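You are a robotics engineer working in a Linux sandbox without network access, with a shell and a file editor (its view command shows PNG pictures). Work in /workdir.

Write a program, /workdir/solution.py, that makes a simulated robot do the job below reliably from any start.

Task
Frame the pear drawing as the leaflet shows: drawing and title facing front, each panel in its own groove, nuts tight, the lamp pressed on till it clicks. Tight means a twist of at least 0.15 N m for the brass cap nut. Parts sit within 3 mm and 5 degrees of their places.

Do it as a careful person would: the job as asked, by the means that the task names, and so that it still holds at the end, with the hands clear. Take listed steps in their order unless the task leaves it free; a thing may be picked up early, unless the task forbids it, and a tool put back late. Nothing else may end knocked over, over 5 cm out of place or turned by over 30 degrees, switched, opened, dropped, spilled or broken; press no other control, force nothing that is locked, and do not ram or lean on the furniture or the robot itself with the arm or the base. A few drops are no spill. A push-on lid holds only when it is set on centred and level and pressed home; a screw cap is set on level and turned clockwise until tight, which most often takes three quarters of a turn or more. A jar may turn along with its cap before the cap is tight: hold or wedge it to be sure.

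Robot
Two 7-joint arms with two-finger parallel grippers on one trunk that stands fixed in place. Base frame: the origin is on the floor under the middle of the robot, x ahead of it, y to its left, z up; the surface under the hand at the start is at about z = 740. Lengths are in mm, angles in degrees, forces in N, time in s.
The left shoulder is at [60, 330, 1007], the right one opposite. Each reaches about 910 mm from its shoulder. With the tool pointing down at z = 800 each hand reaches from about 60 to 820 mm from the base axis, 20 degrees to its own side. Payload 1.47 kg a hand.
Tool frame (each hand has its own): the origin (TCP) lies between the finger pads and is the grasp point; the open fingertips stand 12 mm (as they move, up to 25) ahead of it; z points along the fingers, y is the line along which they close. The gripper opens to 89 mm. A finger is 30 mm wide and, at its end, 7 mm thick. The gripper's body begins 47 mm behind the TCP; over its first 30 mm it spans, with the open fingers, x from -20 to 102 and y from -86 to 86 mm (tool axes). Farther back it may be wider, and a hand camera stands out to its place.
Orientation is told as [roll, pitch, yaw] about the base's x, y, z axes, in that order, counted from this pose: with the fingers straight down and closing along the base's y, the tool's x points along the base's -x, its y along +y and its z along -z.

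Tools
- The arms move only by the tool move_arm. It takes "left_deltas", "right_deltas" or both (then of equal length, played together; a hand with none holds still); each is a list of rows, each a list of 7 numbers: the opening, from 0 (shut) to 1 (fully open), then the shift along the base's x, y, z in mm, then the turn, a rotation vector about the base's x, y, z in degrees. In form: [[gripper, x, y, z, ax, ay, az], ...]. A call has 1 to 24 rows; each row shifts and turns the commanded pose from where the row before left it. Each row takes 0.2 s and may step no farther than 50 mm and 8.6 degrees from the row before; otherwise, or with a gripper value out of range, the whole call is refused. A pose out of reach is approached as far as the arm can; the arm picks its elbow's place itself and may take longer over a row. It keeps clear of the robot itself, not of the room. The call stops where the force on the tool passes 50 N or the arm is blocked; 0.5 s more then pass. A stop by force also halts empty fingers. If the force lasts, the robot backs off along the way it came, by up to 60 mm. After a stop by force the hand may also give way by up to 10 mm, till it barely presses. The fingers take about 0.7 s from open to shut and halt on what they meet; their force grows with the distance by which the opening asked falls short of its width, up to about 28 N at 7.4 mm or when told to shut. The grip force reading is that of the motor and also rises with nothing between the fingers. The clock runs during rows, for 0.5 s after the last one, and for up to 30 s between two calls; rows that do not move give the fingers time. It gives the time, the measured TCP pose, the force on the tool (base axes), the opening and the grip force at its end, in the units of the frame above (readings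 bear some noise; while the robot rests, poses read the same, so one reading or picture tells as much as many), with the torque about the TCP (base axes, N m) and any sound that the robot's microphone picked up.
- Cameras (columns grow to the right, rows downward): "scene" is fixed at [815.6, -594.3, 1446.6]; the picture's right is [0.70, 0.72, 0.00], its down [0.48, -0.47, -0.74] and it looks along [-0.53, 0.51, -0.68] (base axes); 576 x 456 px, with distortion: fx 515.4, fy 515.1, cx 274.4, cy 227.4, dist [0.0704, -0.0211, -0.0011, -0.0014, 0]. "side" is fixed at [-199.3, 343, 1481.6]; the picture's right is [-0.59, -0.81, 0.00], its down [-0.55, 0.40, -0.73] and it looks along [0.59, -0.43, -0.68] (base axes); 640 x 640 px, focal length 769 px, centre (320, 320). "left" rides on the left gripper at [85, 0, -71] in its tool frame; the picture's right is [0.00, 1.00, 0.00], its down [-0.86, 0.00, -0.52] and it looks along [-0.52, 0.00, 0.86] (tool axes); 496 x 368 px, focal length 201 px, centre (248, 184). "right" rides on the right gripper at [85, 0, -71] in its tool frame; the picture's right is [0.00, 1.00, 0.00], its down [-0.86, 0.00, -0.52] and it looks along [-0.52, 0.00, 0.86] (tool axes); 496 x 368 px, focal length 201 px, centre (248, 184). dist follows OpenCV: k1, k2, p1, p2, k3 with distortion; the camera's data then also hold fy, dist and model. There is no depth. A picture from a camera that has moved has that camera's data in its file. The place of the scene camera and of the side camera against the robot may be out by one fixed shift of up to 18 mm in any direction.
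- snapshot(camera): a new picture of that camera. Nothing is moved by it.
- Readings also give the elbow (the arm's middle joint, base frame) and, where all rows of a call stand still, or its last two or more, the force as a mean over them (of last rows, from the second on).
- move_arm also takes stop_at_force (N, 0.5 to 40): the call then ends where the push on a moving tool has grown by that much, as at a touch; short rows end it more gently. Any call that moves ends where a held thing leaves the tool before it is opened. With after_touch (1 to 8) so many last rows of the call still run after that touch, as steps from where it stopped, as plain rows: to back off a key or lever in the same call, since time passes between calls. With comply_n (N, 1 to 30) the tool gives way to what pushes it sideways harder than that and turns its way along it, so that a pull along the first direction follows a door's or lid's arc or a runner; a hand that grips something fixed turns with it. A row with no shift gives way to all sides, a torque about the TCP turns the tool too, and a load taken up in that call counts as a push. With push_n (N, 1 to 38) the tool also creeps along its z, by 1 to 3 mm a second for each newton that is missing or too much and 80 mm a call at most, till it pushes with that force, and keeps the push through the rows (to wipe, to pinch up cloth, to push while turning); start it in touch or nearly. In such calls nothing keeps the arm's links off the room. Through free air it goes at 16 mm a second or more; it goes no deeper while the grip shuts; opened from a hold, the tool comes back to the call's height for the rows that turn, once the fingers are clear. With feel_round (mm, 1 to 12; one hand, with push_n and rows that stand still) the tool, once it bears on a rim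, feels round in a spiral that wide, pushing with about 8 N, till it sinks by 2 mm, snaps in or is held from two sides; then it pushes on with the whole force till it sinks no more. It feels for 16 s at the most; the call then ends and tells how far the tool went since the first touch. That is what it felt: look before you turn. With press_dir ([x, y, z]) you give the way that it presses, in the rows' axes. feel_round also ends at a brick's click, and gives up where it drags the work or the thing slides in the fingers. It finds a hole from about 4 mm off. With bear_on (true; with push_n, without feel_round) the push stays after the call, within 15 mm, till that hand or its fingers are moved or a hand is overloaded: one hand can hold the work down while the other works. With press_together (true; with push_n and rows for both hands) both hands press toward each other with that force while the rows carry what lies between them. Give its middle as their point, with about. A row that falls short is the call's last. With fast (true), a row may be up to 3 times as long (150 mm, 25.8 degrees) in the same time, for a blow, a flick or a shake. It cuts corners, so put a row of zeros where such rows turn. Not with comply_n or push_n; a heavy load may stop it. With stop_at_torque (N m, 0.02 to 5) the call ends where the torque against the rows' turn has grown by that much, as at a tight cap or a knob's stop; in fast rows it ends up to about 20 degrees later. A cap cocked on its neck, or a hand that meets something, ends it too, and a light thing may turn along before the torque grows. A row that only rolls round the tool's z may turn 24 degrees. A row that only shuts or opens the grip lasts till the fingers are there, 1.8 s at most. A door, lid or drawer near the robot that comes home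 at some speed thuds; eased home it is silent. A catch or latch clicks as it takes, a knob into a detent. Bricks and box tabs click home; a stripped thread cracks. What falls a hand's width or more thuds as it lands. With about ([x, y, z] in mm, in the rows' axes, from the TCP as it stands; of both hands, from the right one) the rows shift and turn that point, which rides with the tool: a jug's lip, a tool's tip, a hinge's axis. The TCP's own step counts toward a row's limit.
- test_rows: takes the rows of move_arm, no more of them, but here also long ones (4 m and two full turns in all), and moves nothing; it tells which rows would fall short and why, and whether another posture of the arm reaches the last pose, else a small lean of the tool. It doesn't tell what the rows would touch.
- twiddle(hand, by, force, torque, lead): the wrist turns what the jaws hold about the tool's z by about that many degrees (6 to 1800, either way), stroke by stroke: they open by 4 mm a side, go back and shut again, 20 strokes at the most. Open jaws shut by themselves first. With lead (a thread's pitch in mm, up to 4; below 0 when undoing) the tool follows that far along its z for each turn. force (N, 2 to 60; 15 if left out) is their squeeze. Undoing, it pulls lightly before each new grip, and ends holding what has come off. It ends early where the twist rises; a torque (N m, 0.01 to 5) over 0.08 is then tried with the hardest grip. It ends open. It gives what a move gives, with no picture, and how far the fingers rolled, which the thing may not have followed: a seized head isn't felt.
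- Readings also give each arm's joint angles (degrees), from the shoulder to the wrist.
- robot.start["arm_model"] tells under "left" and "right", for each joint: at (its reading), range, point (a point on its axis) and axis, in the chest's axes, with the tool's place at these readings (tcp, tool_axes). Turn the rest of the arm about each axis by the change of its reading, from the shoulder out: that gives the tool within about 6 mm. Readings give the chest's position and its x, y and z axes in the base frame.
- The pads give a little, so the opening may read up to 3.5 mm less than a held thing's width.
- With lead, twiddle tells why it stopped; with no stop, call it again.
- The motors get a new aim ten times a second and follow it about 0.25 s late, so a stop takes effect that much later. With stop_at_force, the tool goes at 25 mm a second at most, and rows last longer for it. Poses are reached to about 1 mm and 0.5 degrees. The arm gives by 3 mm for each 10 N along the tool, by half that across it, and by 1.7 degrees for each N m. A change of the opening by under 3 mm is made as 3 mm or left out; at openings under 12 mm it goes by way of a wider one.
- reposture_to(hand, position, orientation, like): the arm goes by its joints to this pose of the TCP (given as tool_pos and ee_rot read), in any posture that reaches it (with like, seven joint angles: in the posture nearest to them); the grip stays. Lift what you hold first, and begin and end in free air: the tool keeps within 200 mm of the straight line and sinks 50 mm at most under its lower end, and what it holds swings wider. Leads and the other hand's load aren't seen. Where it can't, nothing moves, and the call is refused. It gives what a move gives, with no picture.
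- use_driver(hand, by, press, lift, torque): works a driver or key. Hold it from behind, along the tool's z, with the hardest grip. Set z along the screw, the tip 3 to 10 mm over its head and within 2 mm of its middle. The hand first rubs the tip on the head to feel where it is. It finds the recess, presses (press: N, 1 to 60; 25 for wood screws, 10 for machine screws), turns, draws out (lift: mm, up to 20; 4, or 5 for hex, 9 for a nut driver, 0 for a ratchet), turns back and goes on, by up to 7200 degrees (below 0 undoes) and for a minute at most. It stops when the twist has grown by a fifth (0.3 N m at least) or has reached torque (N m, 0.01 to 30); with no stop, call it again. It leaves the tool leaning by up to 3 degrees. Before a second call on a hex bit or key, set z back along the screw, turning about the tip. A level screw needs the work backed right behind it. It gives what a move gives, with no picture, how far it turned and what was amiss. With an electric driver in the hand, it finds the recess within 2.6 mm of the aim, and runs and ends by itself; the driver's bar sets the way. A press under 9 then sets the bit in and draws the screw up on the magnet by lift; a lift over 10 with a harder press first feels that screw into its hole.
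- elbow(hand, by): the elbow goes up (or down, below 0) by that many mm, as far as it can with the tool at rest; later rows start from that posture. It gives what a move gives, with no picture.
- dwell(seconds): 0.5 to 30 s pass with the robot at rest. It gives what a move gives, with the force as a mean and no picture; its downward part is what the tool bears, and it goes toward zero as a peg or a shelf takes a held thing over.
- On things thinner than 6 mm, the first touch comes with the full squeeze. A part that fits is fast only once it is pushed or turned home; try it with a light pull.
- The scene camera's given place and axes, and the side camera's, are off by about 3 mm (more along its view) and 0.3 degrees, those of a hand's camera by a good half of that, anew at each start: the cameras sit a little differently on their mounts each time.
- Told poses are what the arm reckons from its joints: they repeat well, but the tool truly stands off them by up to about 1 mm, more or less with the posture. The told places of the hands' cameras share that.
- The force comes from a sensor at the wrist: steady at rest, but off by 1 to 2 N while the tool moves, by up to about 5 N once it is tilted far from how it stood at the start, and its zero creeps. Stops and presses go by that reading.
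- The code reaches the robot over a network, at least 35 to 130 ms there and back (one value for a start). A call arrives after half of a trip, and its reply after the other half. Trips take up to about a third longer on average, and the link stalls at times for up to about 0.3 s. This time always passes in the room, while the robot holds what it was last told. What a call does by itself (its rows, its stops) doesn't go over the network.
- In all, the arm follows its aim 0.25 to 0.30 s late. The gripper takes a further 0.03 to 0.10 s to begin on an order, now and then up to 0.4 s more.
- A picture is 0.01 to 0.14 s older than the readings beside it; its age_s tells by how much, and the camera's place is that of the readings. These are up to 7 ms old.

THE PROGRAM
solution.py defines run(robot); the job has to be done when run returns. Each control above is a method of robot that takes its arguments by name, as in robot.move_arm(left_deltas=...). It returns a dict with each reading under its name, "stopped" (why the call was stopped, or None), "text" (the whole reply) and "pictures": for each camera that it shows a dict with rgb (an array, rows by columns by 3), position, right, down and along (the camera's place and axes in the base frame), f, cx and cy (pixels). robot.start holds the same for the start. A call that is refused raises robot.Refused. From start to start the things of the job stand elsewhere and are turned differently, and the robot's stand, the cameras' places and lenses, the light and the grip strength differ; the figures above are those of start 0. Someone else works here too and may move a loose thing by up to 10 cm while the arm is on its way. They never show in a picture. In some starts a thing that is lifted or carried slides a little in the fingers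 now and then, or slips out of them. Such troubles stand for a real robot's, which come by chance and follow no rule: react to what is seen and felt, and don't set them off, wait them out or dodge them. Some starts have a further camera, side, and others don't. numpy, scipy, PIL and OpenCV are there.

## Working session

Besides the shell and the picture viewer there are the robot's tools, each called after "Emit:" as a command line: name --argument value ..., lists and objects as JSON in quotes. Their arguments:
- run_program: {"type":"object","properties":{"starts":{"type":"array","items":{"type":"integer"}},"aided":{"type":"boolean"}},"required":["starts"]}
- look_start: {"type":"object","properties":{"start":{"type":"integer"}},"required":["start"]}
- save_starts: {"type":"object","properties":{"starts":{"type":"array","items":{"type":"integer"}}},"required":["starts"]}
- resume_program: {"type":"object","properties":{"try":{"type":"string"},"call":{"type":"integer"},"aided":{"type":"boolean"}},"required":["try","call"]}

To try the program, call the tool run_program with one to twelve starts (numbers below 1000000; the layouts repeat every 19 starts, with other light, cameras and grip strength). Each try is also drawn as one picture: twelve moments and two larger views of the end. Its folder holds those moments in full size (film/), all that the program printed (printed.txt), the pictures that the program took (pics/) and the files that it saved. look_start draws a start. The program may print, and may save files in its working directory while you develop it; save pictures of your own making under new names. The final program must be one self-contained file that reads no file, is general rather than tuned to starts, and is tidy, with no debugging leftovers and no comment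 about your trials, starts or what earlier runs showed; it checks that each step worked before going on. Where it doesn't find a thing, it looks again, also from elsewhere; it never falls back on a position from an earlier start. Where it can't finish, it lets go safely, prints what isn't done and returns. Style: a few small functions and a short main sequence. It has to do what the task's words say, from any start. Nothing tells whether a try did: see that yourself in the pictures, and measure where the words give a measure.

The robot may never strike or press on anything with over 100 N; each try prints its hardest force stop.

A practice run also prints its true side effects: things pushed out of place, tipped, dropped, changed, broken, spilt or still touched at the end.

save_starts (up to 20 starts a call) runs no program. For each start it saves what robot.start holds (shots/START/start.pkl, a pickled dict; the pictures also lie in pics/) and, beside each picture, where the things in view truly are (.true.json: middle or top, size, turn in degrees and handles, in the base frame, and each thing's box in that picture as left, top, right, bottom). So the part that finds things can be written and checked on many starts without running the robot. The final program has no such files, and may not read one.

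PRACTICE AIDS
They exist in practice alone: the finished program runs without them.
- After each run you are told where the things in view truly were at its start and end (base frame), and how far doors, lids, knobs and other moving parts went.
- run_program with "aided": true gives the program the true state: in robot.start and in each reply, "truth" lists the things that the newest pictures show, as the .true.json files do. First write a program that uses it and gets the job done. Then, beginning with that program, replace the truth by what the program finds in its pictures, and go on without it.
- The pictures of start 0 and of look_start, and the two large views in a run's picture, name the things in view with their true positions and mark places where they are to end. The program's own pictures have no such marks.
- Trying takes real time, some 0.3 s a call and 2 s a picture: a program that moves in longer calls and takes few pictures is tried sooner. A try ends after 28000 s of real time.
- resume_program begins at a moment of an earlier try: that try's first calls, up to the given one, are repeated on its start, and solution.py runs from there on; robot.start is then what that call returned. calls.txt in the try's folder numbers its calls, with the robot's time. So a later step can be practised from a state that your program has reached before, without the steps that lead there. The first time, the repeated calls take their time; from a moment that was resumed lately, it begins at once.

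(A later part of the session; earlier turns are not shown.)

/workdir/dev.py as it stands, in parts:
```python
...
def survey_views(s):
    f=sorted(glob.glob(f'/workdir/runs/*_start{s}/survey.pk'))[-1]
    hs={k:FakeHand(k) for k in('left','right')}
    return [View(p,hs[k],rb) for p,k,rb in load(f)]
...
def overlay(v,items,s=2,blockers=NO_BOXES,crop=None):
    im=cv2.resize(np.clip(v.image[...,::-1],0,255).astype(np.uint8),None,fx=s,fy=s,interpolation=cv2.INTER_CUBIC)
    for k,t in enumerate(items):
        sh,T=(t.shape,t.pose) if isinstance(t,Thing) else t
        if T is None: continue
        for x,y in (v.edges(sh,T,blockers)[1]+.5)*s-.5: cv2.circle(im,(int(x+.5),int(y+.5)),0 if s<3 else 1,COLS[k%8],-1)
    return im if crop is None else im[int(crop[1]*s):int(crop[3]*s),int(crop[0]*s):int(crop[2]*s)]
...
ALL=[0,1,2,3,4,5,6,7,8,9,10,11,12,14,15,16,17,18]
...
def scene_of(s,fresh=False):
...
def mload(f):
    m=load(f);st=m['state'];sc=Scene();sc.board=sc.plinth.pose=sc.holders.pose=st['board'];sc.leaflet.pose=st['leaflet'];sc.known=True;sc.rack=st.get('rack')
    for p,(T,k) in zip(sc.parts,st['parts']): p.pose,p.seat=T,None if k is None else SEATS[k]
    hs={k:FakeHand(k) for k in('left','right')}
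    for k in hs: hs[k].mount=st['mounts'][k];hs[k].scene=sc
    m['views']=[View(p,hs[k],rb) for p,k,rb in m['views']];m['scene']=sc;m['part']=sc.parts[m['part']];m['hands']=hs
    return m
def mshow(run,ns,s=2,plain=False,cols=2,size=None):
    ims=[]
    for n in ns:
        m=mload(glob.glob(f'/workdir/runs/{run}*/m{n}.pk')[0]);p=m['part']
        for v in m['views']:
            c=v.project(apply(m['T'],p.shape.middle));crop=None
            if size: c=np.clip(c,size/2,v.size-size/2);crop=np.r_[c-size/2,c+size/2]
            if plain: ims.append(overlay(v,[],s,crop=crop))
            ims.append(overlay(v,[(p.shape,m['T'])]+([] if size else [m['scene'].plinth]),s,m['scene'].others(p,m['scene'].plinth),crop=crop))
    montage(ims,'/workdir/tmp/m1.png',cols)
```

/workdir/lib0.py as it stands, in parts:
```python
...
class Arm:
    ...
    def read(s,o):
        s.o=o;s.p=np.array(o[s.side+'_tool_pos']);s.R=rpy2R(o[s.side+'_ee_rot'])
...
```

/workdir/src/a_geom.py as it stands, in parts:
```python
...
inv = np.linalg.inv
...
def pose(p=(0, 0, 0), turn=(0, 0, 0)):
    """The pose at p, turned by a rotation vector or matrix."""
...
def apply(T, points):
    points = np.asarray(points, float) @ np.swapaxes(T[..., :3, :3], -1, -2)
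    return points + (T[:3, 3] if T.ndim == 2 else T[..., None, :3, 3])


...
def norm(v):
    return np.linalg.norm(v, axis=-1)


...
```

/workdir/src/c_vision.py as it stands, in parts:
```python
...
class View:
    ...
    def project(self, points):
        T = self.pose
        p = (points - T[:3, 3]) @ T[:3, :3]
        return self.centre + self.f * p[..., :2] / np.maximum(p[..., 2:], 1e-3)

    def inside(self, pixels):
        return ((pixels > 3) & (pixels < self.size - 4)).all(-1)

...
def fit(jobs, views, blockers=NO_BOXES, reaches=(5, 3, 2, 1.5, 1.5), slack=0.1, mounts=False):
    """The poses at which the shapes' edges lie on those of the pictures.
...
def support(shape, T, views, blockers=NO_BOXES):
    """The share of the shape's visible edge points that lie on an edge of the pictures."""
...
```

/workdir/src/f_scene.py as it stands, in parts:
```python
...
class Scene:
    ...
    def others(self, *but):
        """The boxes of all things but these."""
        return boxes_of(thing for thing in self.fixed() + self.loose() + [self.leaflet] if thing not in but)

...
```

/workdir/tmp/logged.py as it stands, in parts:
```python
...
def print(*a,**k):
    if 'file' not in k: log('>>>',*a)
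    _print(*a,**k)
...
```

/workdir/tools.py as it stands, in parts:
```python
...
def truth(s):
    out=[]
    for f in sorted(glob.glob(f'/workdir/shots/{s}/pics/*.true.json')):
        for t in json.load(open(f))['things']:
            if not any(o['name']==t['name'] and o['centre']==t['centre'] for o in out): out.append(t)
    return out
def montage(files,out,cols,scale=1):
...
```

View /workdir/start0/pics/000_scene.png

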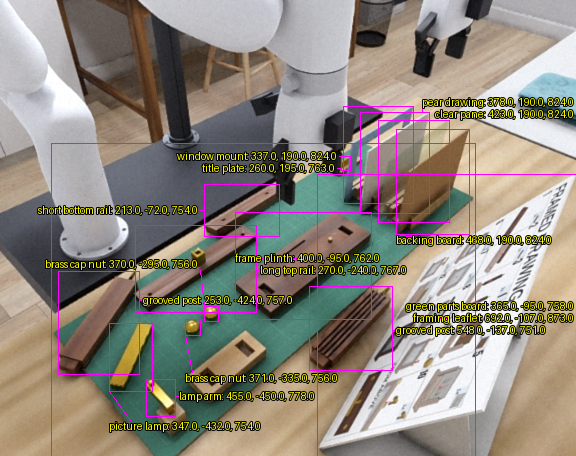

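```bash
cd /workdir && tail -57 runs/024_start6/log.txt | cut -c1-200 | awk 'NR<=14 || NR>40'; tail -8 runs/024_start6/calls.log | cut -c1-330
```

```text
   519 #380   meas d [-0.2, 0.2, -2.1, -0.1, -0.0, 0.0] goal [0.3, 0.0, 0.0] off [0.3, 1.3, 152.3, 0.2, -0.0, 0.1] sup [0.75, 0.37]
   522 #383   meas d [0.1, 1.0, 2.1, 1.0, -0.0, 0.0] goal [0.1, -0.0, -0.1] off [0.5, -0.5, 141.2, 0.6, -0.2, 0.0] sup [0.77, 0.14]
   524 #386   meas d [0.2, -2.4, 1.1, -1.1, -0.1, -0.0] goal [0.3, 0.0, -0.0] off [-0.4, -1.8, 159.5, -0.1, 0.1, -0.0] sup [0.66, 0.36]
   525 #389   meas d [0.5, -1.8, 4.7, -1.7, -0.0, -0.3] goal [0.3, 0.0, 0.1] off [0.4, -2.0, 160.4, -1.8, 0.0, -0.3] sup [0.46, 0.5]
   528 #392   meas d [-0.2, -0.7, 7.3, 0.3, -0.1, 0.2] goal [0.2, -0.0, -0.2] off [1.5, -1.7, 155.7, 0.0, -0.6, 0.1] sup [0.48, 0.44]
   529 #395   meas d [-1.5, 3.6, 0.9, -0.3, 0.4, 0.2] goal [0.3, -0.0, -0.1] off [-0.6, 2.9, 159.4, 0.1, 0.3, 0.3] sup [0.53, 0.4]
   530 #398   meas d [0.7, -15.0, 2.9, -6.3, -0.2, -0.1] goal [0.3, -0.0, -0.1] off [0.2, -15.6, 158.7, -6.6, -0.3, 0.2] sup [0.72, 0.25]
   532 #401   meas d [-0.3, 15.2, 1.0, 5.0, -0.0, 0.4] goal [0.3, 0.2, 0.0] off [0.8, 6.4, 158.5, 2.0, -0.3, 0.4] sup [0.21, 0.32]
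   533 #404   meas d [0.0, -8.0, -1.0, -1.6, 0.0, -0.1] goal [0.3, 0.0, 0.0] off [1.4, -1.7, 158.5, 0.2, -0.3, 0.5] sup [0.38, 0.29]
   535 #407   meas d [0.6, -1.9, 2.1, -0.9, -0.1, -0.1] goal [0.1, -0.1, -0.2] off [0.9, -2.6, 157.6, -1.1, -0.0, -0.1] sup [0.76, 0.33]
   537 #410   meas d [-0.6, 6.8, 2.9, 0.4, 0.1, 0.0] goal [0.2, -0.0, 0.0] off [0.1, 6.0, 156.8, 0.0, -0.0, -0.1] sup [0.66, 0.32]
   538 #413   meas d [-0.0, -7.2, 0.6, -0.9, -0.1, 0.0] goal [0.3, 0.0, 0.0] off [-0.7, 1.2, 159.7, -0.1, -0.0, -0.0] sup [0.3, 0.3]
   539 #416   meas d [0.1, -0.1, -5.2, 0.8, 0.1, -0.1] goal [0.2, -0.0, 0.1] off [0.4, -1.7, 152.2, -0.1, 0.1, -0.2] sup [0.59, 0.31]
   542 #419   meas d [0.3, 5.6, -3.5, 0.3, 0.1, -0.3] goal [0.1, 0.2, -0.1] off [-0.4, 5.6, 130.6, 0.0, 0.3, -0.4] sup [0.58, 0.17]
   605 #500   meas d [1.2, -21.4, -0.7, -9.0, -0.2, -0.1] goal [0.1, -0.2, -0.1] off [3.6, -20.4, 123.3, -8.7, 0.2, -0.3] sup [0.26, 0.08]
   607 #501 >>> Trouble: the clear pane doesn't go into its seat
   635 #510    ! right move_arm [193.7, 75.3, 1069.0] [-0.1, 0.5, 1.3] [-0.02, 0.18, -0.08] None {'right hand out of reach, approached as far as the arm can': "row 5 (row 5: the arm would meet the rob
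   635 #510 >>> Trouble: the right hand didn't get through: out of reach
   648 #514    ! right move_arm [193.2, 75.1, 1068.5] [0.0, 0.2, 0.6] [0.01, 0.09, -0.03] None {'right hand out of reach, approached as far as the arm can': "row 1 (row 1: the arm would meet the robot
   648 #514 >>> Trouble: the right hand didn't get through: out of reach
   656 #517    ! right move_arm [193.6, 75.0, 1068.4] [0.0, 0.4, 0.3] [0.0, 0.05, -0.05] None {'right hand out of reach, approached as far as the arm can': "row 1 (row 1: the arm would meet the robot'
   656 #517 >>> Trouble: the right hand didn't get through: out of reach
   679 #525   meas d [-6.9, 18.5, 2.6, 7.2, 2.3, 0.2] goal [0.0, 0.0, 0.0] off [-7.3, 19.7, 27.5, 7.5, 2.3, 0.1] sup [0.53, 0.1]
   680 #528   meas d [-11.2, 39.0, 11.2, 16.5, 4.9, -0.1] goal [0.0, 0.0, 0.0] off [-11.0, 37.3, 22.1, 16.7, 5.0, 0.2] sup [0.46, 0.08]
   682 #531   meas d [9.6, -33.8, -1.4, -14.6, -4.8, 0.0] goal [0.0, 0.0, 0.0] off [3.5, -14.0, 10.7, -5.8, -1.9, 0.4] sup [0.48, 0.15]
   686 #535   meas d [-3.1, 13.4, -10.2, 6.0, 1.9, -0.1] goal [0.0, 0.0, 0.0] off [0.4, -0.6, 0.5, 0.2, 0.0, 0.2] sup [0.27, 0.22]
   732 #556 survey 8 [500.0, 4.8] [('long rail', [348.0, -168.0, 754.0]), ('nut', [459.0, -208.0, 756.0]), ('nut', [470.0, -256.0, 756.0]), ('lamp arm', [556.0, -350.0, 792.0]), ('lamp', [420.0, -330.
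   732 #556 PLAN clear pane left c21 w3 lean 1/0 tip[0.0, 0.0, 135.0] to clear pane [494.0, 5.0, 784.0] (0s, real 2395)
   742 #559   seen [0.1, 0.0, -0.0, 0.0, 0.1, 0.3] support 0.13
   748 #563 >>> Trouble: the fingers missed the clear pane
   759 #565 >>> Not done: clear pane, long rail, nut, nut, lamp arm, lamp, title
   739 #557 l move_arm 1  [450.5, 405.3, 1049.1] [7.2, 36.6, 124.5] F [-0.5, 0.4, 0.0] w 14.8 q [16.0, -22.0, -41.0, 126.0, 24.0, 72.0, -88.0]  
   742 #558 l move_arm 7  [527.8, 288.1, 969.4] [0.7, 0.0, 89.9] F [-0.8, 0.5, 0.2] w 14.8 q [27.0, 1.0, -22.0, 116.0, 0.0, 64.0, -85.0]  
   744 #560 l move_arm 3  [527.4, 288.0, 933.7] [0.1, -0.1, 90.4] F [-0.6, 0.4, 0.2] w 14.8 q [26.0, 2.0, -22.0, 120.0, 1.0, 58.0, -85.0]  
   746 #561 l move_arm 5 8 [527.0, 287.9, 909.6] [0.9, -0.1, 90.4] F [-0.6, 0.3, 0.3] w 14.8 q [26.0, 4.0, -21.0, 122.0, 2.0, 55.0, -86.0]  
   747 #562 l move_arm 1  [527.1, 287.9, 909.7] [0.8, 0.0, 90.4] F [-0.5, 0.4, 0.1] w 0.0 q [26.0, 4.0, -21.0, 122.0, 2.0, 55.0, -86.0]  
   748 #563 l move_arm 1  [527.1, 287.9, 909.7] [0.8, -0.1, 90.4] F [-0.4, 0.5, 0.3] w 14.8 q [26.0, 4.0, -21.0, 122.0, 2.0, 55.0, -86.0]  
   753 #564 l move_arm 19  [309.3, 439.7, 1155.9] [-0.2, 0.2, 90.0] F [-0.5, 0.1, 0.4] w 14.8 q [16.0, -41.0, -22.0, 117.0, -15.0, 102.0, -94.0]  
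   759 #565 r move_arm 24  [309.9, -438.9, 1157.2] [-0.3, -0.3, -89.8] F [0.5, 0.3, -0.4] w 52.4 q [10.0, -39.0, -19.0, 117.0, -12.0, 101.0, -98.0]  
```

```bash
cd /workdir && cat > tmp/v3.py <<'E'
exec(open('/workdir/dev.py').read())
for n in (42,45,69,72,94,97,271,274,296,299,303,321,324,346,349,377,380,383,386,389,392,395,398,401):
    m=mload(f'runs/024_start6/m{n}.pk');p=m['part'];sc=m['scene'];b=sc.others(p)
    if n in(42,69,94,271,296,321,346,377): H=inv(m['frame'])@m['guesses'][0]
    G=m['frame']@H
    slips = [pose()] + [pose(6 * way) for way in (X, -X, Z, -Z)] + [pose(turn=turn * Y) for turn in (-16, -7, 7, 16)]
    o=[]
    for d in slips:
        T=fit([(p.shape,m['frame']@d@H,(3,.01,3,.01,3,.01),m['frame'])],m['views'],b,(5,3,2),.5)[0]
        disp=norm(apply(T,p.shape.corners)-apply(G,p.shape.corners)).mean()
        o.append(f"{disp:4.1f}:{support(p.shape,T,m['views'],b):.2f}")
    print(n,p.name[:6].ljust(6),*o)
E
python tmp/v3.py
```

```text
42 short   1.1:0.36  1.1:0.36  4.7:0.32  1.2:0.39  5.1:0.26 28.6:0.16  7.4:0.34  7.7:0.27 27.4:0.20
45 short   1.2:0.42  1.2:0.40  4.1:0.36  1.3:0.43  1.5:0.34 27.8:0.17  7.7:0.33  3.9:0.37 26.1:0.16
69 post    1.6:0.64  3.6:0.44  3.8:0.43  3.1:0.51  1.6:0.62 26.2:0.22 10.7:0.31 10.6:0.28 26.2:0.23
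72 post    1.7:0.62  3.1:0.54  7.2:0.39  3.2:0.45  3.2:0.49 25.5:0.27 10.1:0.31 10.5:0.30 24.9:0.24
94 post    1.1:0.52  5.3:0.39  5.9:0.42  1.4:0.50  6.8:0.26 23.2:0.20  7.9:0.29  7.7:0.28 25.7:0.13
97 post    1.2:0.48  6.7:0.39  4.5:0.37  1.4:0.46  3.9:0.31 23.4:0.16  6.4:0.35  7.9:0.31 24.6:0.14
271 post    2.3:0.47  5.7:0.34  5.1:0.47  3.5:0.38  5.4:0.31 24.6:0.15  8.9:0.28  9.4:0.21 24.0:0.10
274 post    2.5:0.45  5.8:0.31  6.4:0.41  3.7:0.37  5.7:0.31 25.7:0.13  8.3:0.31 10.2:0.23 24.8:0.10
296 backin  0.5:0.77  0.6:0.76  5.3:0.60  6.2:0.55  0.5:0.76 40.6:0.39 17.1:0.41  0.9:0.74 34.9:0.24
299 backin  0.6:0.67  0.7:0.66  5.2:0.46  0.6:0.67  0.5:0.65 36.9:0.14 16.7:0.17  0.6:0.67 34.5:0.13
303 backin  2.1:0.60  5.7:0.58  2.6:0.56  2.4:0.63  6.8:0.45 35.7:0.27  8.8:0.37  9.0:0.44 32.9:0.28
321 pear d  0.8:0.44  1.0:0.44  4.6:0.28  6.0:0.33  5.6:0.24 41.0:0.10 16.8:0.13 10.9:0.14 41.8:0.10
324 pear d  2.5:0.51  2.6:0.51  6.4:0.42  2.8:0.53  6.7:0.37 38.6:0.20 18.4:0.26  3.2:0.41 38.1:0.17
346 window  1.0:0.57  1.2:0.56  5.5:0.47  6.2:0.43  1.1:0.57 39.5:0.30 16.5:0.31 11.2:0.35 39.4:0.22
349 window  1.3:0.65  1.5:0.63  4.5:0.50  2.0:0.52  1.4:0.65 41.7:0.30 18.1:0.32  3.2:0.49 42.7:0.19
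377 clear   0.8:0.28  4.3:0.19  5.1:0.20  7.8:0.22  7.0:0.16 40.4:0.21 16.9:0.14 16.0:0.09 42.1:0.06
380 clear   0.8:0.33  3.7:0.22  5.3:0.22  4.2:0.43  3.4:0.34 39.9:0.19 11.8:0.25 10.1:0.18 39.5:0.11
383 clear   1.7:0.33  1.7:0.33  6.6:0.26  5.8:0.25  8.6:0.33 38.9:0.22 14.5:0.20 17.6:0.14 40.2:0.11
386 clear   1.7:0.41  1.6:0.41  5.6:0.34  5.7:0.46  1.9:0.41 42.7:0.38 14.0:0.39 11.8:0.28 41.2:0.14
389 clear   1.2:0.30  4.6:0.22  4.0:0.24  4.9:0.30  3.6:0.27 42.2:0.12 13.0:0.17  6.6:0.19 39.3:0.07
392 clear   4.2:0.28  4.2:0.28  5.9:0.22  6.6:0.20  8.3:0.41 38.5:0.19 15.8:0.17 10.0:0.22 37.8:0.12
395 clear   4.1:0.31  4.0:0.29  7.1:0.24  5.5:0.22  6.2:0.43 40.9:0.24 14.6:0.21  8.4:0.25 41.9:0.11
398 clear   4.4:0.31  4.4:0.30  6.5:0.23  6.8:0.22  9.1:0.40 38.5:0.20 16.5:0.18 13.3:0.18 40.5:0.10
401 clear   1.7:0.13  6.6:0.12  7.0:0.12  7.3:0.12  7.9:0.18 38.1:0.10 21.9:0.16 19.6:0.22 41.0:0.08
```

```bash
cd /workdir && ls runs; grep -l -i snap runs/*/log.txt runs/*/printed.txt 2>/dev/null; for d in runs/016* runs/017* runs/018* runs/019*; do echo == $d; tail -45 $d/log.txt | cut -c1-200; done
```

```text
002_start0
003_start0
004_start0
005_start0
005_start1
006_start7
007_start16
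008_start16
009_start16
010_start16
011_start16
012_start16
013_start16
014_start16
015_start16
016_start16
017_start16
018_start16
019_start15
020_start0
020_start18
021_start1
021_start2
021_start3
021_start4
021_start5
021_start6
021_start7
021_start8
021_start9
022_start10
022_start11
022_start12
022_start13
022_start14
022_start15
022_start16
022_start17
023_start6
024_start6
runs/014_start16/log.txt
runs/018_start16/log.txt
runs/023_start6/printed.txt
== runs/016_start16
r rail aim [234.0, -264.0, 772.0] at [234.6, -263.5, 772.5] [-0.1, 0.1, -73.0] F [-2.3, 0.8, 5.4] M [-0.14, -0.01, -0.24] w 40.0 28.1  {}
r rail try (0, 0) aim [405.0, -45.0, 976.0] at [405.0, -44.9, 976.1] [0.0, -0.1, -90.1] F [-1.6, -0.6, 1.8] M [0.02, -0.06, 0.0] w 40.0 27.8  {}
r  press aim [405.0, -44.9, 971.1] at [405.5, -44.5, 971.1] [0.3, 0.1, -89.9] F [-1.9, -0.1, 0.9] M [0.05, -0.03, 0.02] w 40.0 27.4 TOUCH row 6  {}
r  press aim [405.5, -44.5, 970.3] at [406.0, -44.3, 970.3] [0.3, 0.1, -89.7] F [-1.6, 0.0, -0.6] M [0.01, 0.03, 0.02] w 40.0 28.3 TOUCH row 6  {}
r open aim [405.5, -44.5, 970.3] at [405.2, -44.8, 971.0] [-0.1, 0.1, -90.2] F [-1.4, 0.2, 2.6] M [-0.02, -0.1, 0.02] w 60.4 0.2  {}
r  aim [397.9, -232.5, 859.2] at [397.9, -232.5, 859.2] [2.3, 5.6, -87.9] F [-1.5, 1.1, -0.9] M [-0.13, -0.17, -0.02] w 40.4 0.0 stopped in row 12 (right hand): the force on the tool passed its limit 
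r  aim [404.9, -230.2, 854.1] at [404.9, -230.2, 854.1] [4.2, 8.3, -87.5] F [-0.1, 0.4, -0.3] M [-0.05, -0.01, -0.01] w 40.4 0.1 stopped in row 4 (right hand): the force on the tool passed its limit a
r nut aim [404.9, -230.2, 854.1] at [406.2, -231.3, 855.3] [4.3, 7.4, -87.8] F [-0.1, 0.3, 3.3] M [0.18, 0.02, 0.02] w 0.0 20.4  {}
r touch aim [405.0, -151.0, 973.0] at [405.4, -150.2, 973.6] [-0.1, 0.1, -90.2] F [0.3, 0.2, 0.4] M [-0.04, 0.04, 0.0] w 0.0 20.1  {}
r turn aim [405.0, -151.0, 973.0] at [404.8, -150.4, 966.8] [0.1, 0.1, -135.3] F [0.1, 0.2, 0.4] M [-0.03, 0.01, 0.01] w 0.0 19.6  {}
r turn aim [405.0, -151.0, 973.0] at [405.3, -149.8, 961.5] [0.0, 0.1, 179.7] F [0.3, 0.0, 0.3] M [-0.01, 0.04, 0.01] w 0.0 19.9  {}
r turn aim [405.0, -151.0, 973.0] at [405.5, -150.0, 960.1] [-0.1, 0.1, 134.6] F [-0.2, 1.1, 3.1] M [-0.01, -0.01, 0.0] w 0.0 20.0  {}
r turn aim [405.0, -151.0, 973.0] at [406.3, -149.4, 959.8] [-0.2, -0.2, 89.5] F [0.3, 0.4, 5.0] M [-0.01, 0.03, 0.01] w 0.0 22.2  {}
r turn aim [405.0, -151.0, 973.0] at [406.1, -149.9, 959.3] [0.0, 0.1, 44.7] F [0.4, 0.3, 4.8] M [-0.08, 0.09, 0.05] w 0.0 22.2  {}
== runs/017_start16
r rail aim [234.0, -264.0, 772.0] at [234.3, -264.4, 772.1] [0.0, 0.0, -72.9] F [-2.0, -1.2, 6.2] M [-0.27, 0.1, 0.1] w 40.0 28.0  {}
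r rail try (0, 0) aim [405.0, -45.0, 976.0] at [405.1, -45.5, 976.3] [-0.2, -0.1, -90.2] F [-0.1, -0.3, -0.9] M [0.05, -0.02, 0.02] w 40.0 27.8  {}
r  press aim [405.0, -45.1, 961.5] at [405.3, -44.1, 961.5] [-0.2, 0.1, -90.2] F [-0.1, -0.5, 0.2] M [0.14, -0.03, 0.02] w 40.0 27.8 TOUCH row 9  {}
r  press aim [405.3, -44.1, 961.4] at [406.2, -44.5, 961.4] [-0.2, 0.2, -90.1] F [-0.2, 0.0, 0.3] M [-0.01, -0.01, 0.01] w 40.0 27.4 TOUCH row 5  {}
r open aim [405.3, -44.1, 961.4] at [404.4, -44.6, 961.2] [-0.2, 0.1, -90.1] F [-0.2, 0.1, 0.0] M [-0.02, -0.04, 0.0] w 60.4 0.1  {}
r nut aim [389.0, -245.0, 774.0] at [390.0, -245.3, 774.1] [0.0, 0.2, 90.0] F [0.3, -0.1, 0.2] M [0.0, 0.01, 0.01] w 23.6 27.9  {}
r touch aim [405.0, -150.8, 983.1] at [405.0, -150.6, 983.1] [-0.2, 0.0, -90.1] F [-0.3, -0.1, 0.6] M [-0.03, -0.01, 0.02] w 23.6 27.9 TOUCH row 7  {}
r turn aim [405.0, -150.8, 983.1] at [404.9, -150.1, 982.9] [0.0, 0.1, -135.1] F [-0.5, -0.5, 3.7] M [-0.03, -0.03, 0.03] w 23.6 27.3  {}
r turn aim [405.0, -150.8, 983.1] at [405.0, -151.0, 982.7] [-0.3, 0.3, -179.8] F [-0.4, -0.3, 4.3] M [-0.02, 0.0, 0.03] w 23.6 27.7  {}
r turn aim [405.0, -150.8, 983.1] at [405.2, -150.7, 982.6] [-0.2, 0.0, 135.0] F [-1.0, -0.6, 4.7] M [-0.06, 0.06, 0.03] w 23.6 27.6  {}
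r turn aim [405.0, -150.8, 983.1] at [405.0, -150.4, 982.5] [-0.2, 0.0, 90.0] F [-0.9, -0.2, 4.4] M [0.03, 0.08, 0.04] w 23.6 28.2  {}
r turn aim [405.0, -150.8, 983.1] at [404.9, -150.4, 982.3] [-0.3, -0.2, 45.1] F [-0.3, -0.6, 4.2] M [0.01, 0.04, 0.04] w 23.6 27.8  {}
r tw aim [405.0, -150.8, 983.1] at [404.8, -150.9, 980.4] [0.1, -0.1, -135.7] F [0.1, -0.2, 0.1] M [0.02, 0.01, 0.02] w 35.6 0.0  {'fingers rolled': 720.0, 'strokes': 6}
clock: 244.3
left_tool_pos: [299.8, 399.9, 1120.2]
left_ee_rot: [0.0, -0.1, 0.0]
left_contact_force: [0.1, -0.3, 0.7]
left_mean force: [-0.07, -0.08, 0.68]
left_moment: [0.04, 0.01, 0.02]
left_grip_width: 88.8
left_finger_force: 0.1
left_joint angles: [52.4, -59.8, -31.5, 124.7, -28.5, 108.5, -154.6]
left_elbow: [-59.0, 530.0, 1193.0]
right_tool_pos: [404.8, -150.9, 980.4]
right_ee_rot: [0.1, -0.1
r tw aim [405.0, -150.8, 983.1] at [404.4, -150.9, 978.5] [0.2, 0.0, 44.6] F [0.3, -0.1, 0.3] M [0.0, 0.06, 0.01] w 35.6 0.1  {'fingers rolled': 720.0, 'strokes': 5}
clock: 284.7
left_tool_pos: [299.8, 399.9, 1120.2]
left_ee_rot: [0.0, -0.1, 0.0]
left_contact_force: [0.0, 0.0, 0.6]
left_mean force: [0.04, 0.04, 0.57]
left_moment: [0.0, 0.01, 0.01]
left_grip_width: 88.8
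left_finger_force: 0.0
left_joint angles: [52.4, -59.8, -31.5, 124.7, -28.5, 108.5, -154.6]
left_elbow: [-59.0, 529.1, 1193.0]
right_tool_pos: [404.4, -150.9, 978.5]
right_ee_rot: [0.2, 0.0, 44.
r  aim [404.2, -152.4, 981.3] at [404.2, -152.4, 981.3] [-0.4, 0.1, -34.1] F [0.3, 0.1, 0.4] M [-0.04, 0.05, 0.02] w 39.6 0.0  {'right hand out of reach, approached as far as the arm can': 'row 11 (ro
== runs/018_start16
r rail aim [234.0, -264.0, 774.0] at [234.0, -264.2, 774.0] [0.0, -0.1, -72.9] F [0.0, 0.3, 0.0] M [-0.15, 0.01, -0.02] w 40.0 28.0  {}
r rail try (0, 0) aim [405.0, -45.0, 978.0] at [403.9, -45.0, 978.6] [0.0, 0.3, -90.1] F [0.0, -0.3, -1.1] M [0.04, -0.01, 0.02] w 40.0 27.6  {}
r  press aim [405.0, -45.0, 958.0] at [405.4, -44.7, 960.7] [0.0, 0.0, -90.0] F [-1.0, -1.2, 6.5] M [-0.24, 0.07, 0.01] w 40.0 27.7  {}
r open aim [405.0, -45.0, 958.0] at [404.6, -45.1, 954.4] [0.0, -0.1, -90.0] F [0.0, -0.1, 0.2] M [0.02, 0.0, 0.01] w 60.4 0.0  {}
r nut aim [389.0, -245.0, 774.0] at [389.5, -244.3, 774.5] [-0.1, 0.0, 89.9] F [0.1, -0.1, 0.1] M [0.01, 0.02, 0.01] w 23.6 27.7  {}
r touch aim [405.0, -151.0, 982.6] at [404.7, -151.0, 982.6] [0.1, -0.1, -90.2] F [-0.4, -0.4, 0.7] M [0.01, -0.02, 0.01] w 23.6 27.8 TOUCH row 8  {}
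r tw aim [403.6, -150.7, 979.7] at [403.6, -150.7, 979.7] [0.8, 0.6, 59.5] F [0.1, 0.1, 0.0] M [-0.03, 0.01, 0.03] w 36.0 0.0  {'fingers rolled': 1110.0, 'strokes': 7}
238.7 ['clock: 238.7', 'fingers rolled: 1110.0', 'strokes: 7']
r arm aim [475.0, -400.0, 812.0] at [474.8, -399.7, 812.0] [0.0, -0.1, -180.0] F [0.0, 0.3, 0.1] M [-0.01, 0.01, 0.01] w 12.0 27.8  {}
r arm try (0, 0) aim [404.9, -44.9, 1037.6] at [405.3, -44.8, 1037.6] [0.1, -0.1, -180.0] F [-0.2, -0.4, 0.4] M [0.03, -0.02, 0.01] w 12.0 28.0 TOUCH row 6  {}
r arm try (1.5, 0) aim [406.5, -44.9, 1037.6] at [406.9, -44.7, 1037.6] [0.1, -0.1, -180.0] F [-0.3, 0.0, 0.6] M [-0.03, 0.01, 0.01] w 12.0 27.2 TOUCH row 6  {}
r arm try (-1.5, 0) aim [403.5, -45.0, 1028.0] at [403.3, -45.2, 1029.5] [0.0, -0.1, -179.9] F [-0.7, 0.7, 2.8] M [0.01, 0.08, 0.04] w 12.0 28.0  {}
r  press aim [403.3, -45.2, 1029.1] at [403.4, -44.9, 1029.1] [0.1, -0.3, -180.0] F [-0.8, 0.1, 0.6] M [-0.04, 0.1, 0.01] w 12.0 28.1 TOUCH row 4  {}
r  press aim [403.4, -44.9, 1028.4] at [403.4, -44.9, 1028.4] [-0.1, -0.2, 180.0] F [-0.4, 0.0, -0.5] M [-0.05, 0.07, 0.01] w 12.0 27.9 TOUCH row 7  {}
r open aim [403.4, -44.9, 1028.4] at [403.1, -45.3, 1028.9] [-0.1, -0.2, 180.0] F [0.2, 0.3, 0.2] M [-0.04, 0.04, 0.0] w 26.0 0.1  {}
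r lamp aim [322.0, -363.0, 774.0] at [322.5, -362.7, 773.5] [0.0, 0.1, -89.1] F [0.2, 0.2, 0.3] M [-0.02, 0.03, 0.02] w 22.0 28.1  {}
r touch aim [366.6, -44.7, 1044.3] at [366.6, -44.6, 1044.3] [0.1, 0.0, -90.1] F [-0.9, -0.2, 2.6] M [-0.01, 0.05, 0.01] w 22.0 27.8 TOUCH row 10 {}
r  press aim [366.6, -44.6, 1041.5] at [366.2, -44.7, 1041.5] [0.1, 0.0, -90.1] F [-1.1, 0.2, 4.7] M [-0.01, 0.13, 0.0] w 22.0 28.3 TOUCH row 7  {}
r  press aim [366.2, -44.7, 1041.0] at [366.4, -43.8, 1041.0] [0.4, 0.5, -89.9] F [-1.7, -0.1, 6.2] M [-0.01, 0.13, 0.01] w 22.0 27.3 TOUCH row 9  {}
r open aim [366.2, -44.7, 1041.0] at [366.3, -46.8, 1038.2] [-0.3, -0.4, -90.4] F [0.1, 0.0, 0.4] M [-0.02, 0.02, 0.0] w 42.4 0.1  {}
r push aim [366.2, -44.8, 1037.3] at [366.4, -43.9, 1037.3] [0.3, 0.3, -90.4] F [-1.0, -0.1, 2.7] M [-0.07, 0.03, 0.01] w 0.0 22.2 TOUCH row 19 {'heard': 'snap'}
r  press aim [366.2, -44.8, 1017.3] at [366.1, -43.4, 1034.8] [1.0, 0.1, -89.6] F [-6.4, -2.5, 28.3] M [-0.17, 0.17, -0.11] w 0.0 22.1  {}
r  press aim [368.7, -41.9, 1037.4] at [368.7, -41.9, 1037.4] [1.8, 0.5, -89.9] F [-1.3, -1.0, 6.4] M [-0.09, 0.09, -0.03] w 0.0 22.1 stopped in row 8 (right hand): the force on the tool passed its li
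r title aim [251.2, 245.0, 783.9] at [251.5, 244.3, 783.9] [-0.3, -24.9, 0.3] F [0.0, 0.0, 0.3] M [-0.02, 0.06, 0.01] w 60.0 27.3  {}
r  aim [251.8, 244.9, 840.5] at [251.8, 244.9, 840.5] [0.5, -25.0, -0.4] F [0.3, 0.2, 0.1] M [-0.04, 0.05, 0.01] w 0.0 18.1 stopped in row 7 (right hand): the held thing left the tool; the commanded p
r title try (0, 0) aim [360.2, -45.0, 796.3] at [360.6, -44.9, 796.3] [0.2, -24.9, -0.1] F [-0.1, 0.0, 0.4] M [-0.01, 0.03, 0.01] w 0.0 22.0 TOUCH row 5  {}
r  press aim [360.6, -44.9, 796.1] at [360.5, -44.9, 796.1] [0.2, -24.9, -0.1] F [-0.3, 0.0, 0.8] M [-0.03, 0.03, 0.0] w 0.0 21.7 TOUCH row 3  {}
r open aim [360.6, -44.9, 796.1] at [360.2, -45.0, 795.9] [0.2, -24.9, -0.1] F [0.0, 0.0, 0.7] M [-0.01, 0.07, 0.03] w 80.4 0.1  {}
== runs/019_start15
r title aim [251.2, 245.0, 783.9] at [251.0, 244.8, 783.9] [0.1, -24.9, 0.0] F [0.2, 0.2, 0.0] M [-0.04, 0.05, -0.02] w 60.1 27.5  {}
r up aim [251.2, 245.0, 798.9] at [251.4, 244.5, 799.1] [0.1, -24.9, 0.0] F [0.2, 0.1, -0.6] M [-0.03, 0.02, -0.01] w 60.1 27.8  {}
r up aim [251.2, 245.0, 858.9] at [251.4, 244.5, 858.5] [0.1, -24.9, 0.0] F [0.0, 0.1, -0.4] M [-0.03, 0.0, -0.01] w 60.1 27.6  {}
r back aim [251.2, 245.0, 858.9] at [251.1, 245.1, 858.8] [0.1, -24.9, 0.0] F [0.0, 0.2, -0.6] M [-0.05, -0.01, -0.02] w 60.1 27.4  {}
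r down aim [251.2, 245.4, 791.1] at [251.5, 245.6, 791.1] [0.1, -24.9, 0.0] F [0.1, 0.1, -0.2] M [-0.02, 0.03, -0.01] w 60.1 27.8 TOUCH row 6  {}
r title aim [251.2, 245.0, 783.9] at [251.2, 244.7, 784.2] [0.2, -24.9, -0.1] F [0.4, 0.2, -0.2] M [-0.05, 0.04, -0.02] w 60.1 28.4  {}
r up aim [251.2, 245.0, 798.9] at [251.8, 244.6, 798.4] [0.1, -24.9, 0.0] F [0.3, -0.1, -0.4] M [0.0, 0.04, 0.0] w 60.1 27.6  {}
r up aim [251.2, 245.0, 858.9] at [251.0, 245.7, 859.1] [0.2, -24.9, -0.1] F [0.4, 0.3, -0.6] M [-0.06, 0.04, -0.03] w 60.1 27.9  {}
r back aim [251.2, 245.0, 858.9] at [250.6, 244.3, 858.6] [0.1, -24.9, -0.1] F [0.2, -0.1, -0.6] M [0.0, 0.02, 0.0] w 60.1 27.8  {}
r down aim [251.2, 245.0, 783.9] at [250.6, 245.3, 784.0] [0.2, -24.9, -0.1] F [0.3, 0.2, 1.2] M [-0.05, 0.04, 0.0] w 60.1 27.7  {}
r title aim [251.2, 245.0, 783.9] at [251.5, 245.4, 784.4] [0.3, -24.9, -0.1] F [0.0, -0.7, 2.6] M [0.02, 0.01, -0.02] w 60.1 27.8  {}
r up aim [251.2, 245.0, 798.9] at [251.3, 244.3, 797.6] [0.1, -24.9, 0.0] F [0.6, -0.1, -0.4] M [0.0, 0.1, -0.01] w 60.1 27.4  {}
r up aim [251.2, 245.0, 858.9] at [251.5, 245.6, 859.6] [0.1, -24.9, 0.0] F [0.6, 0.3, -0.6] M [-0.05, 0.08, -0.03] w 60.1 28.1  {}
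r back aim [251.2, 245.0, 858.9] at [251.9, 245.1, 858.0] [0.0, -24.8, 0.0] F [0.5, 0.0, -0.4] M [-0.03, 0.07, -0.01] w 60.1 27.7  {}
r down aim [250.8, 245.5, 792.5] at [250.9, 245.7, 792.5] [0.2, -24.9, 0.0] F [0.1, 0.1, 0.5] M [-0.04, 0.04, -0.02] w 60.1 27.5 TOUCH row 6  {}
```

```bash
cd /workdir && python - <<'E'
from tools import *
for s in range(19):
    print(s,[(t['name'][:7],t.get('turn'),t.get('tilt')) for t in truth(s) if any(k in t['name'] for k in('drawing','title','mount','backing','arm'))])
print(truth(0)[3])
E
```

```text
0 [('window ', None, 2), ('pear dr', None, 1), ('backing', None, 1), ('lamp ar', None, 1), ('title p', None, 0)]
1 [('window ', None, 2), ('pear dr', None, 1), ('backing', None, 1), ('lamp ar', None, 1), ('title p', None, 0)]
2 [('window ', None, 2), ('pear dr', None, 1), ('backing', None, 1), ('lamp ar', None, 1), ('title p', None, 0)]
3 [('window ', None, 2), ('pear dr', None, 1), ('backing', None, 1), ('lamp ar', None, 1), ('title p', None, 0)]
4 [('window ', None, 2), ('pear dr', None, 1), ('backing', None, 1), ('lamp ar', None, 1), ('title p', None, 0)]
5 [('window ', None, 2), ('pear dr', None, 1), ('backing', None, 1), ('lamp ar', None, 1), ('title p', None, 0)]
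6 [('window ', None, 2), ('pear dr', None, 1), ('backing', None, 1), ('lamp ar', None, 1), ('title p', None, 0)]
7 [('window ', None, 2), ('pear dr', None, 1), ('backing', None, 1), ('lamp ar', None, 1), ('title p', None, 0)]
8 [('window ', None, 2), ('pear dr', None, 2), ('backing', None, 2), ('lamp ar', None, 1), ('title p', None, 0)]
9 [('window ', None, 2), ('pear dr', None, 1), ('backing', None, 1), ('lamp ar', None, 1), ('title p', None, 0)]
10 [('window ', None, 2), ('pear dr', None, 1), ('backing', None, 1), ('lamp ar', None, 1), ('title p', None, 0)]
11 [('window ', None, 2), ('pear dr', None, 1), ('backing', None, 1), ('lamp ar', None, 1), ('title p', None, 0)]
12 [('window ', None, 2), ('pear dr', None, 1), ('backing', None, 1), ('lamp ar', None, 1), ('title p', None, 0)]
13 [('window ', None, 2), ('pear dr', None, 1), ('backing', None, 1), ('lamp ar', None, 2), ('title p', None, 0)]
14 [('window ', None, 2), ('pear dr', None, 1), ('backing', None, 1), ('lamp ar', None, 1), ('title p', None, 0)]
15 [('window ', None, 2), ('pear dr', None, 1), ('backing', None, 1), ('lamp ar', None, 1), ('title p', None, 0)]
16 [('window ', None, 2), ('pear dr', None, 1), ('backing', None, 1), ('lamp ar', None, 1), ('title p', None, 0)]
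17 [('window ', None, 2), ('pear dr', None, 1), ('backing', None, 1), ('lamp ar', None, 1), ('title p', None, 0)]
18 [('window ', None, 2), ('pear dr', None, 1), ('backing', None, 1), ('lamp ar', None, 0), ('title p', None, 0)]
{'name': 'clear pane', 'centre': [423.0, 190.0, 824.0], 'size': [200.0, 3.0, 148.0], 'yaw': -90.0, 'tilt': 1, 'foot_top_z': [750.0, 898.0], 'box': [162, 120, 328, 150]}
```

```bash
cd /workdir && cat > tmp/f1.py <<'E'
exec(open('/workdir/dev.py').read())
ims=[]
for s in ALL:
    sc=scene_of(s);vs=survey_views(s);B=sc.board[:3,3]
    c=B+(-22,285,100)
    v=max(vs,key=lambda v:(c-v.eye)[0]/norm(c-v.eye)**2*v.inside(v.project(c)))
    a=overlay(v,[],2.2,crop=np.r_[np.clip(v.project(B+(-60,285,70)),75,v.size-75)-75,np.clip(v.project(B+(-60,285,70)),75,v.size-75)+75])
    a=cv2.resize(a,(300,300));cv2.putText(a,str(s),(3,18),0,.7,(0,0,255),2);ims.append(a)
montage(ims,'tmp/m1.png',6)
E
python tmp/f1.py
```

```text
(no output)
```

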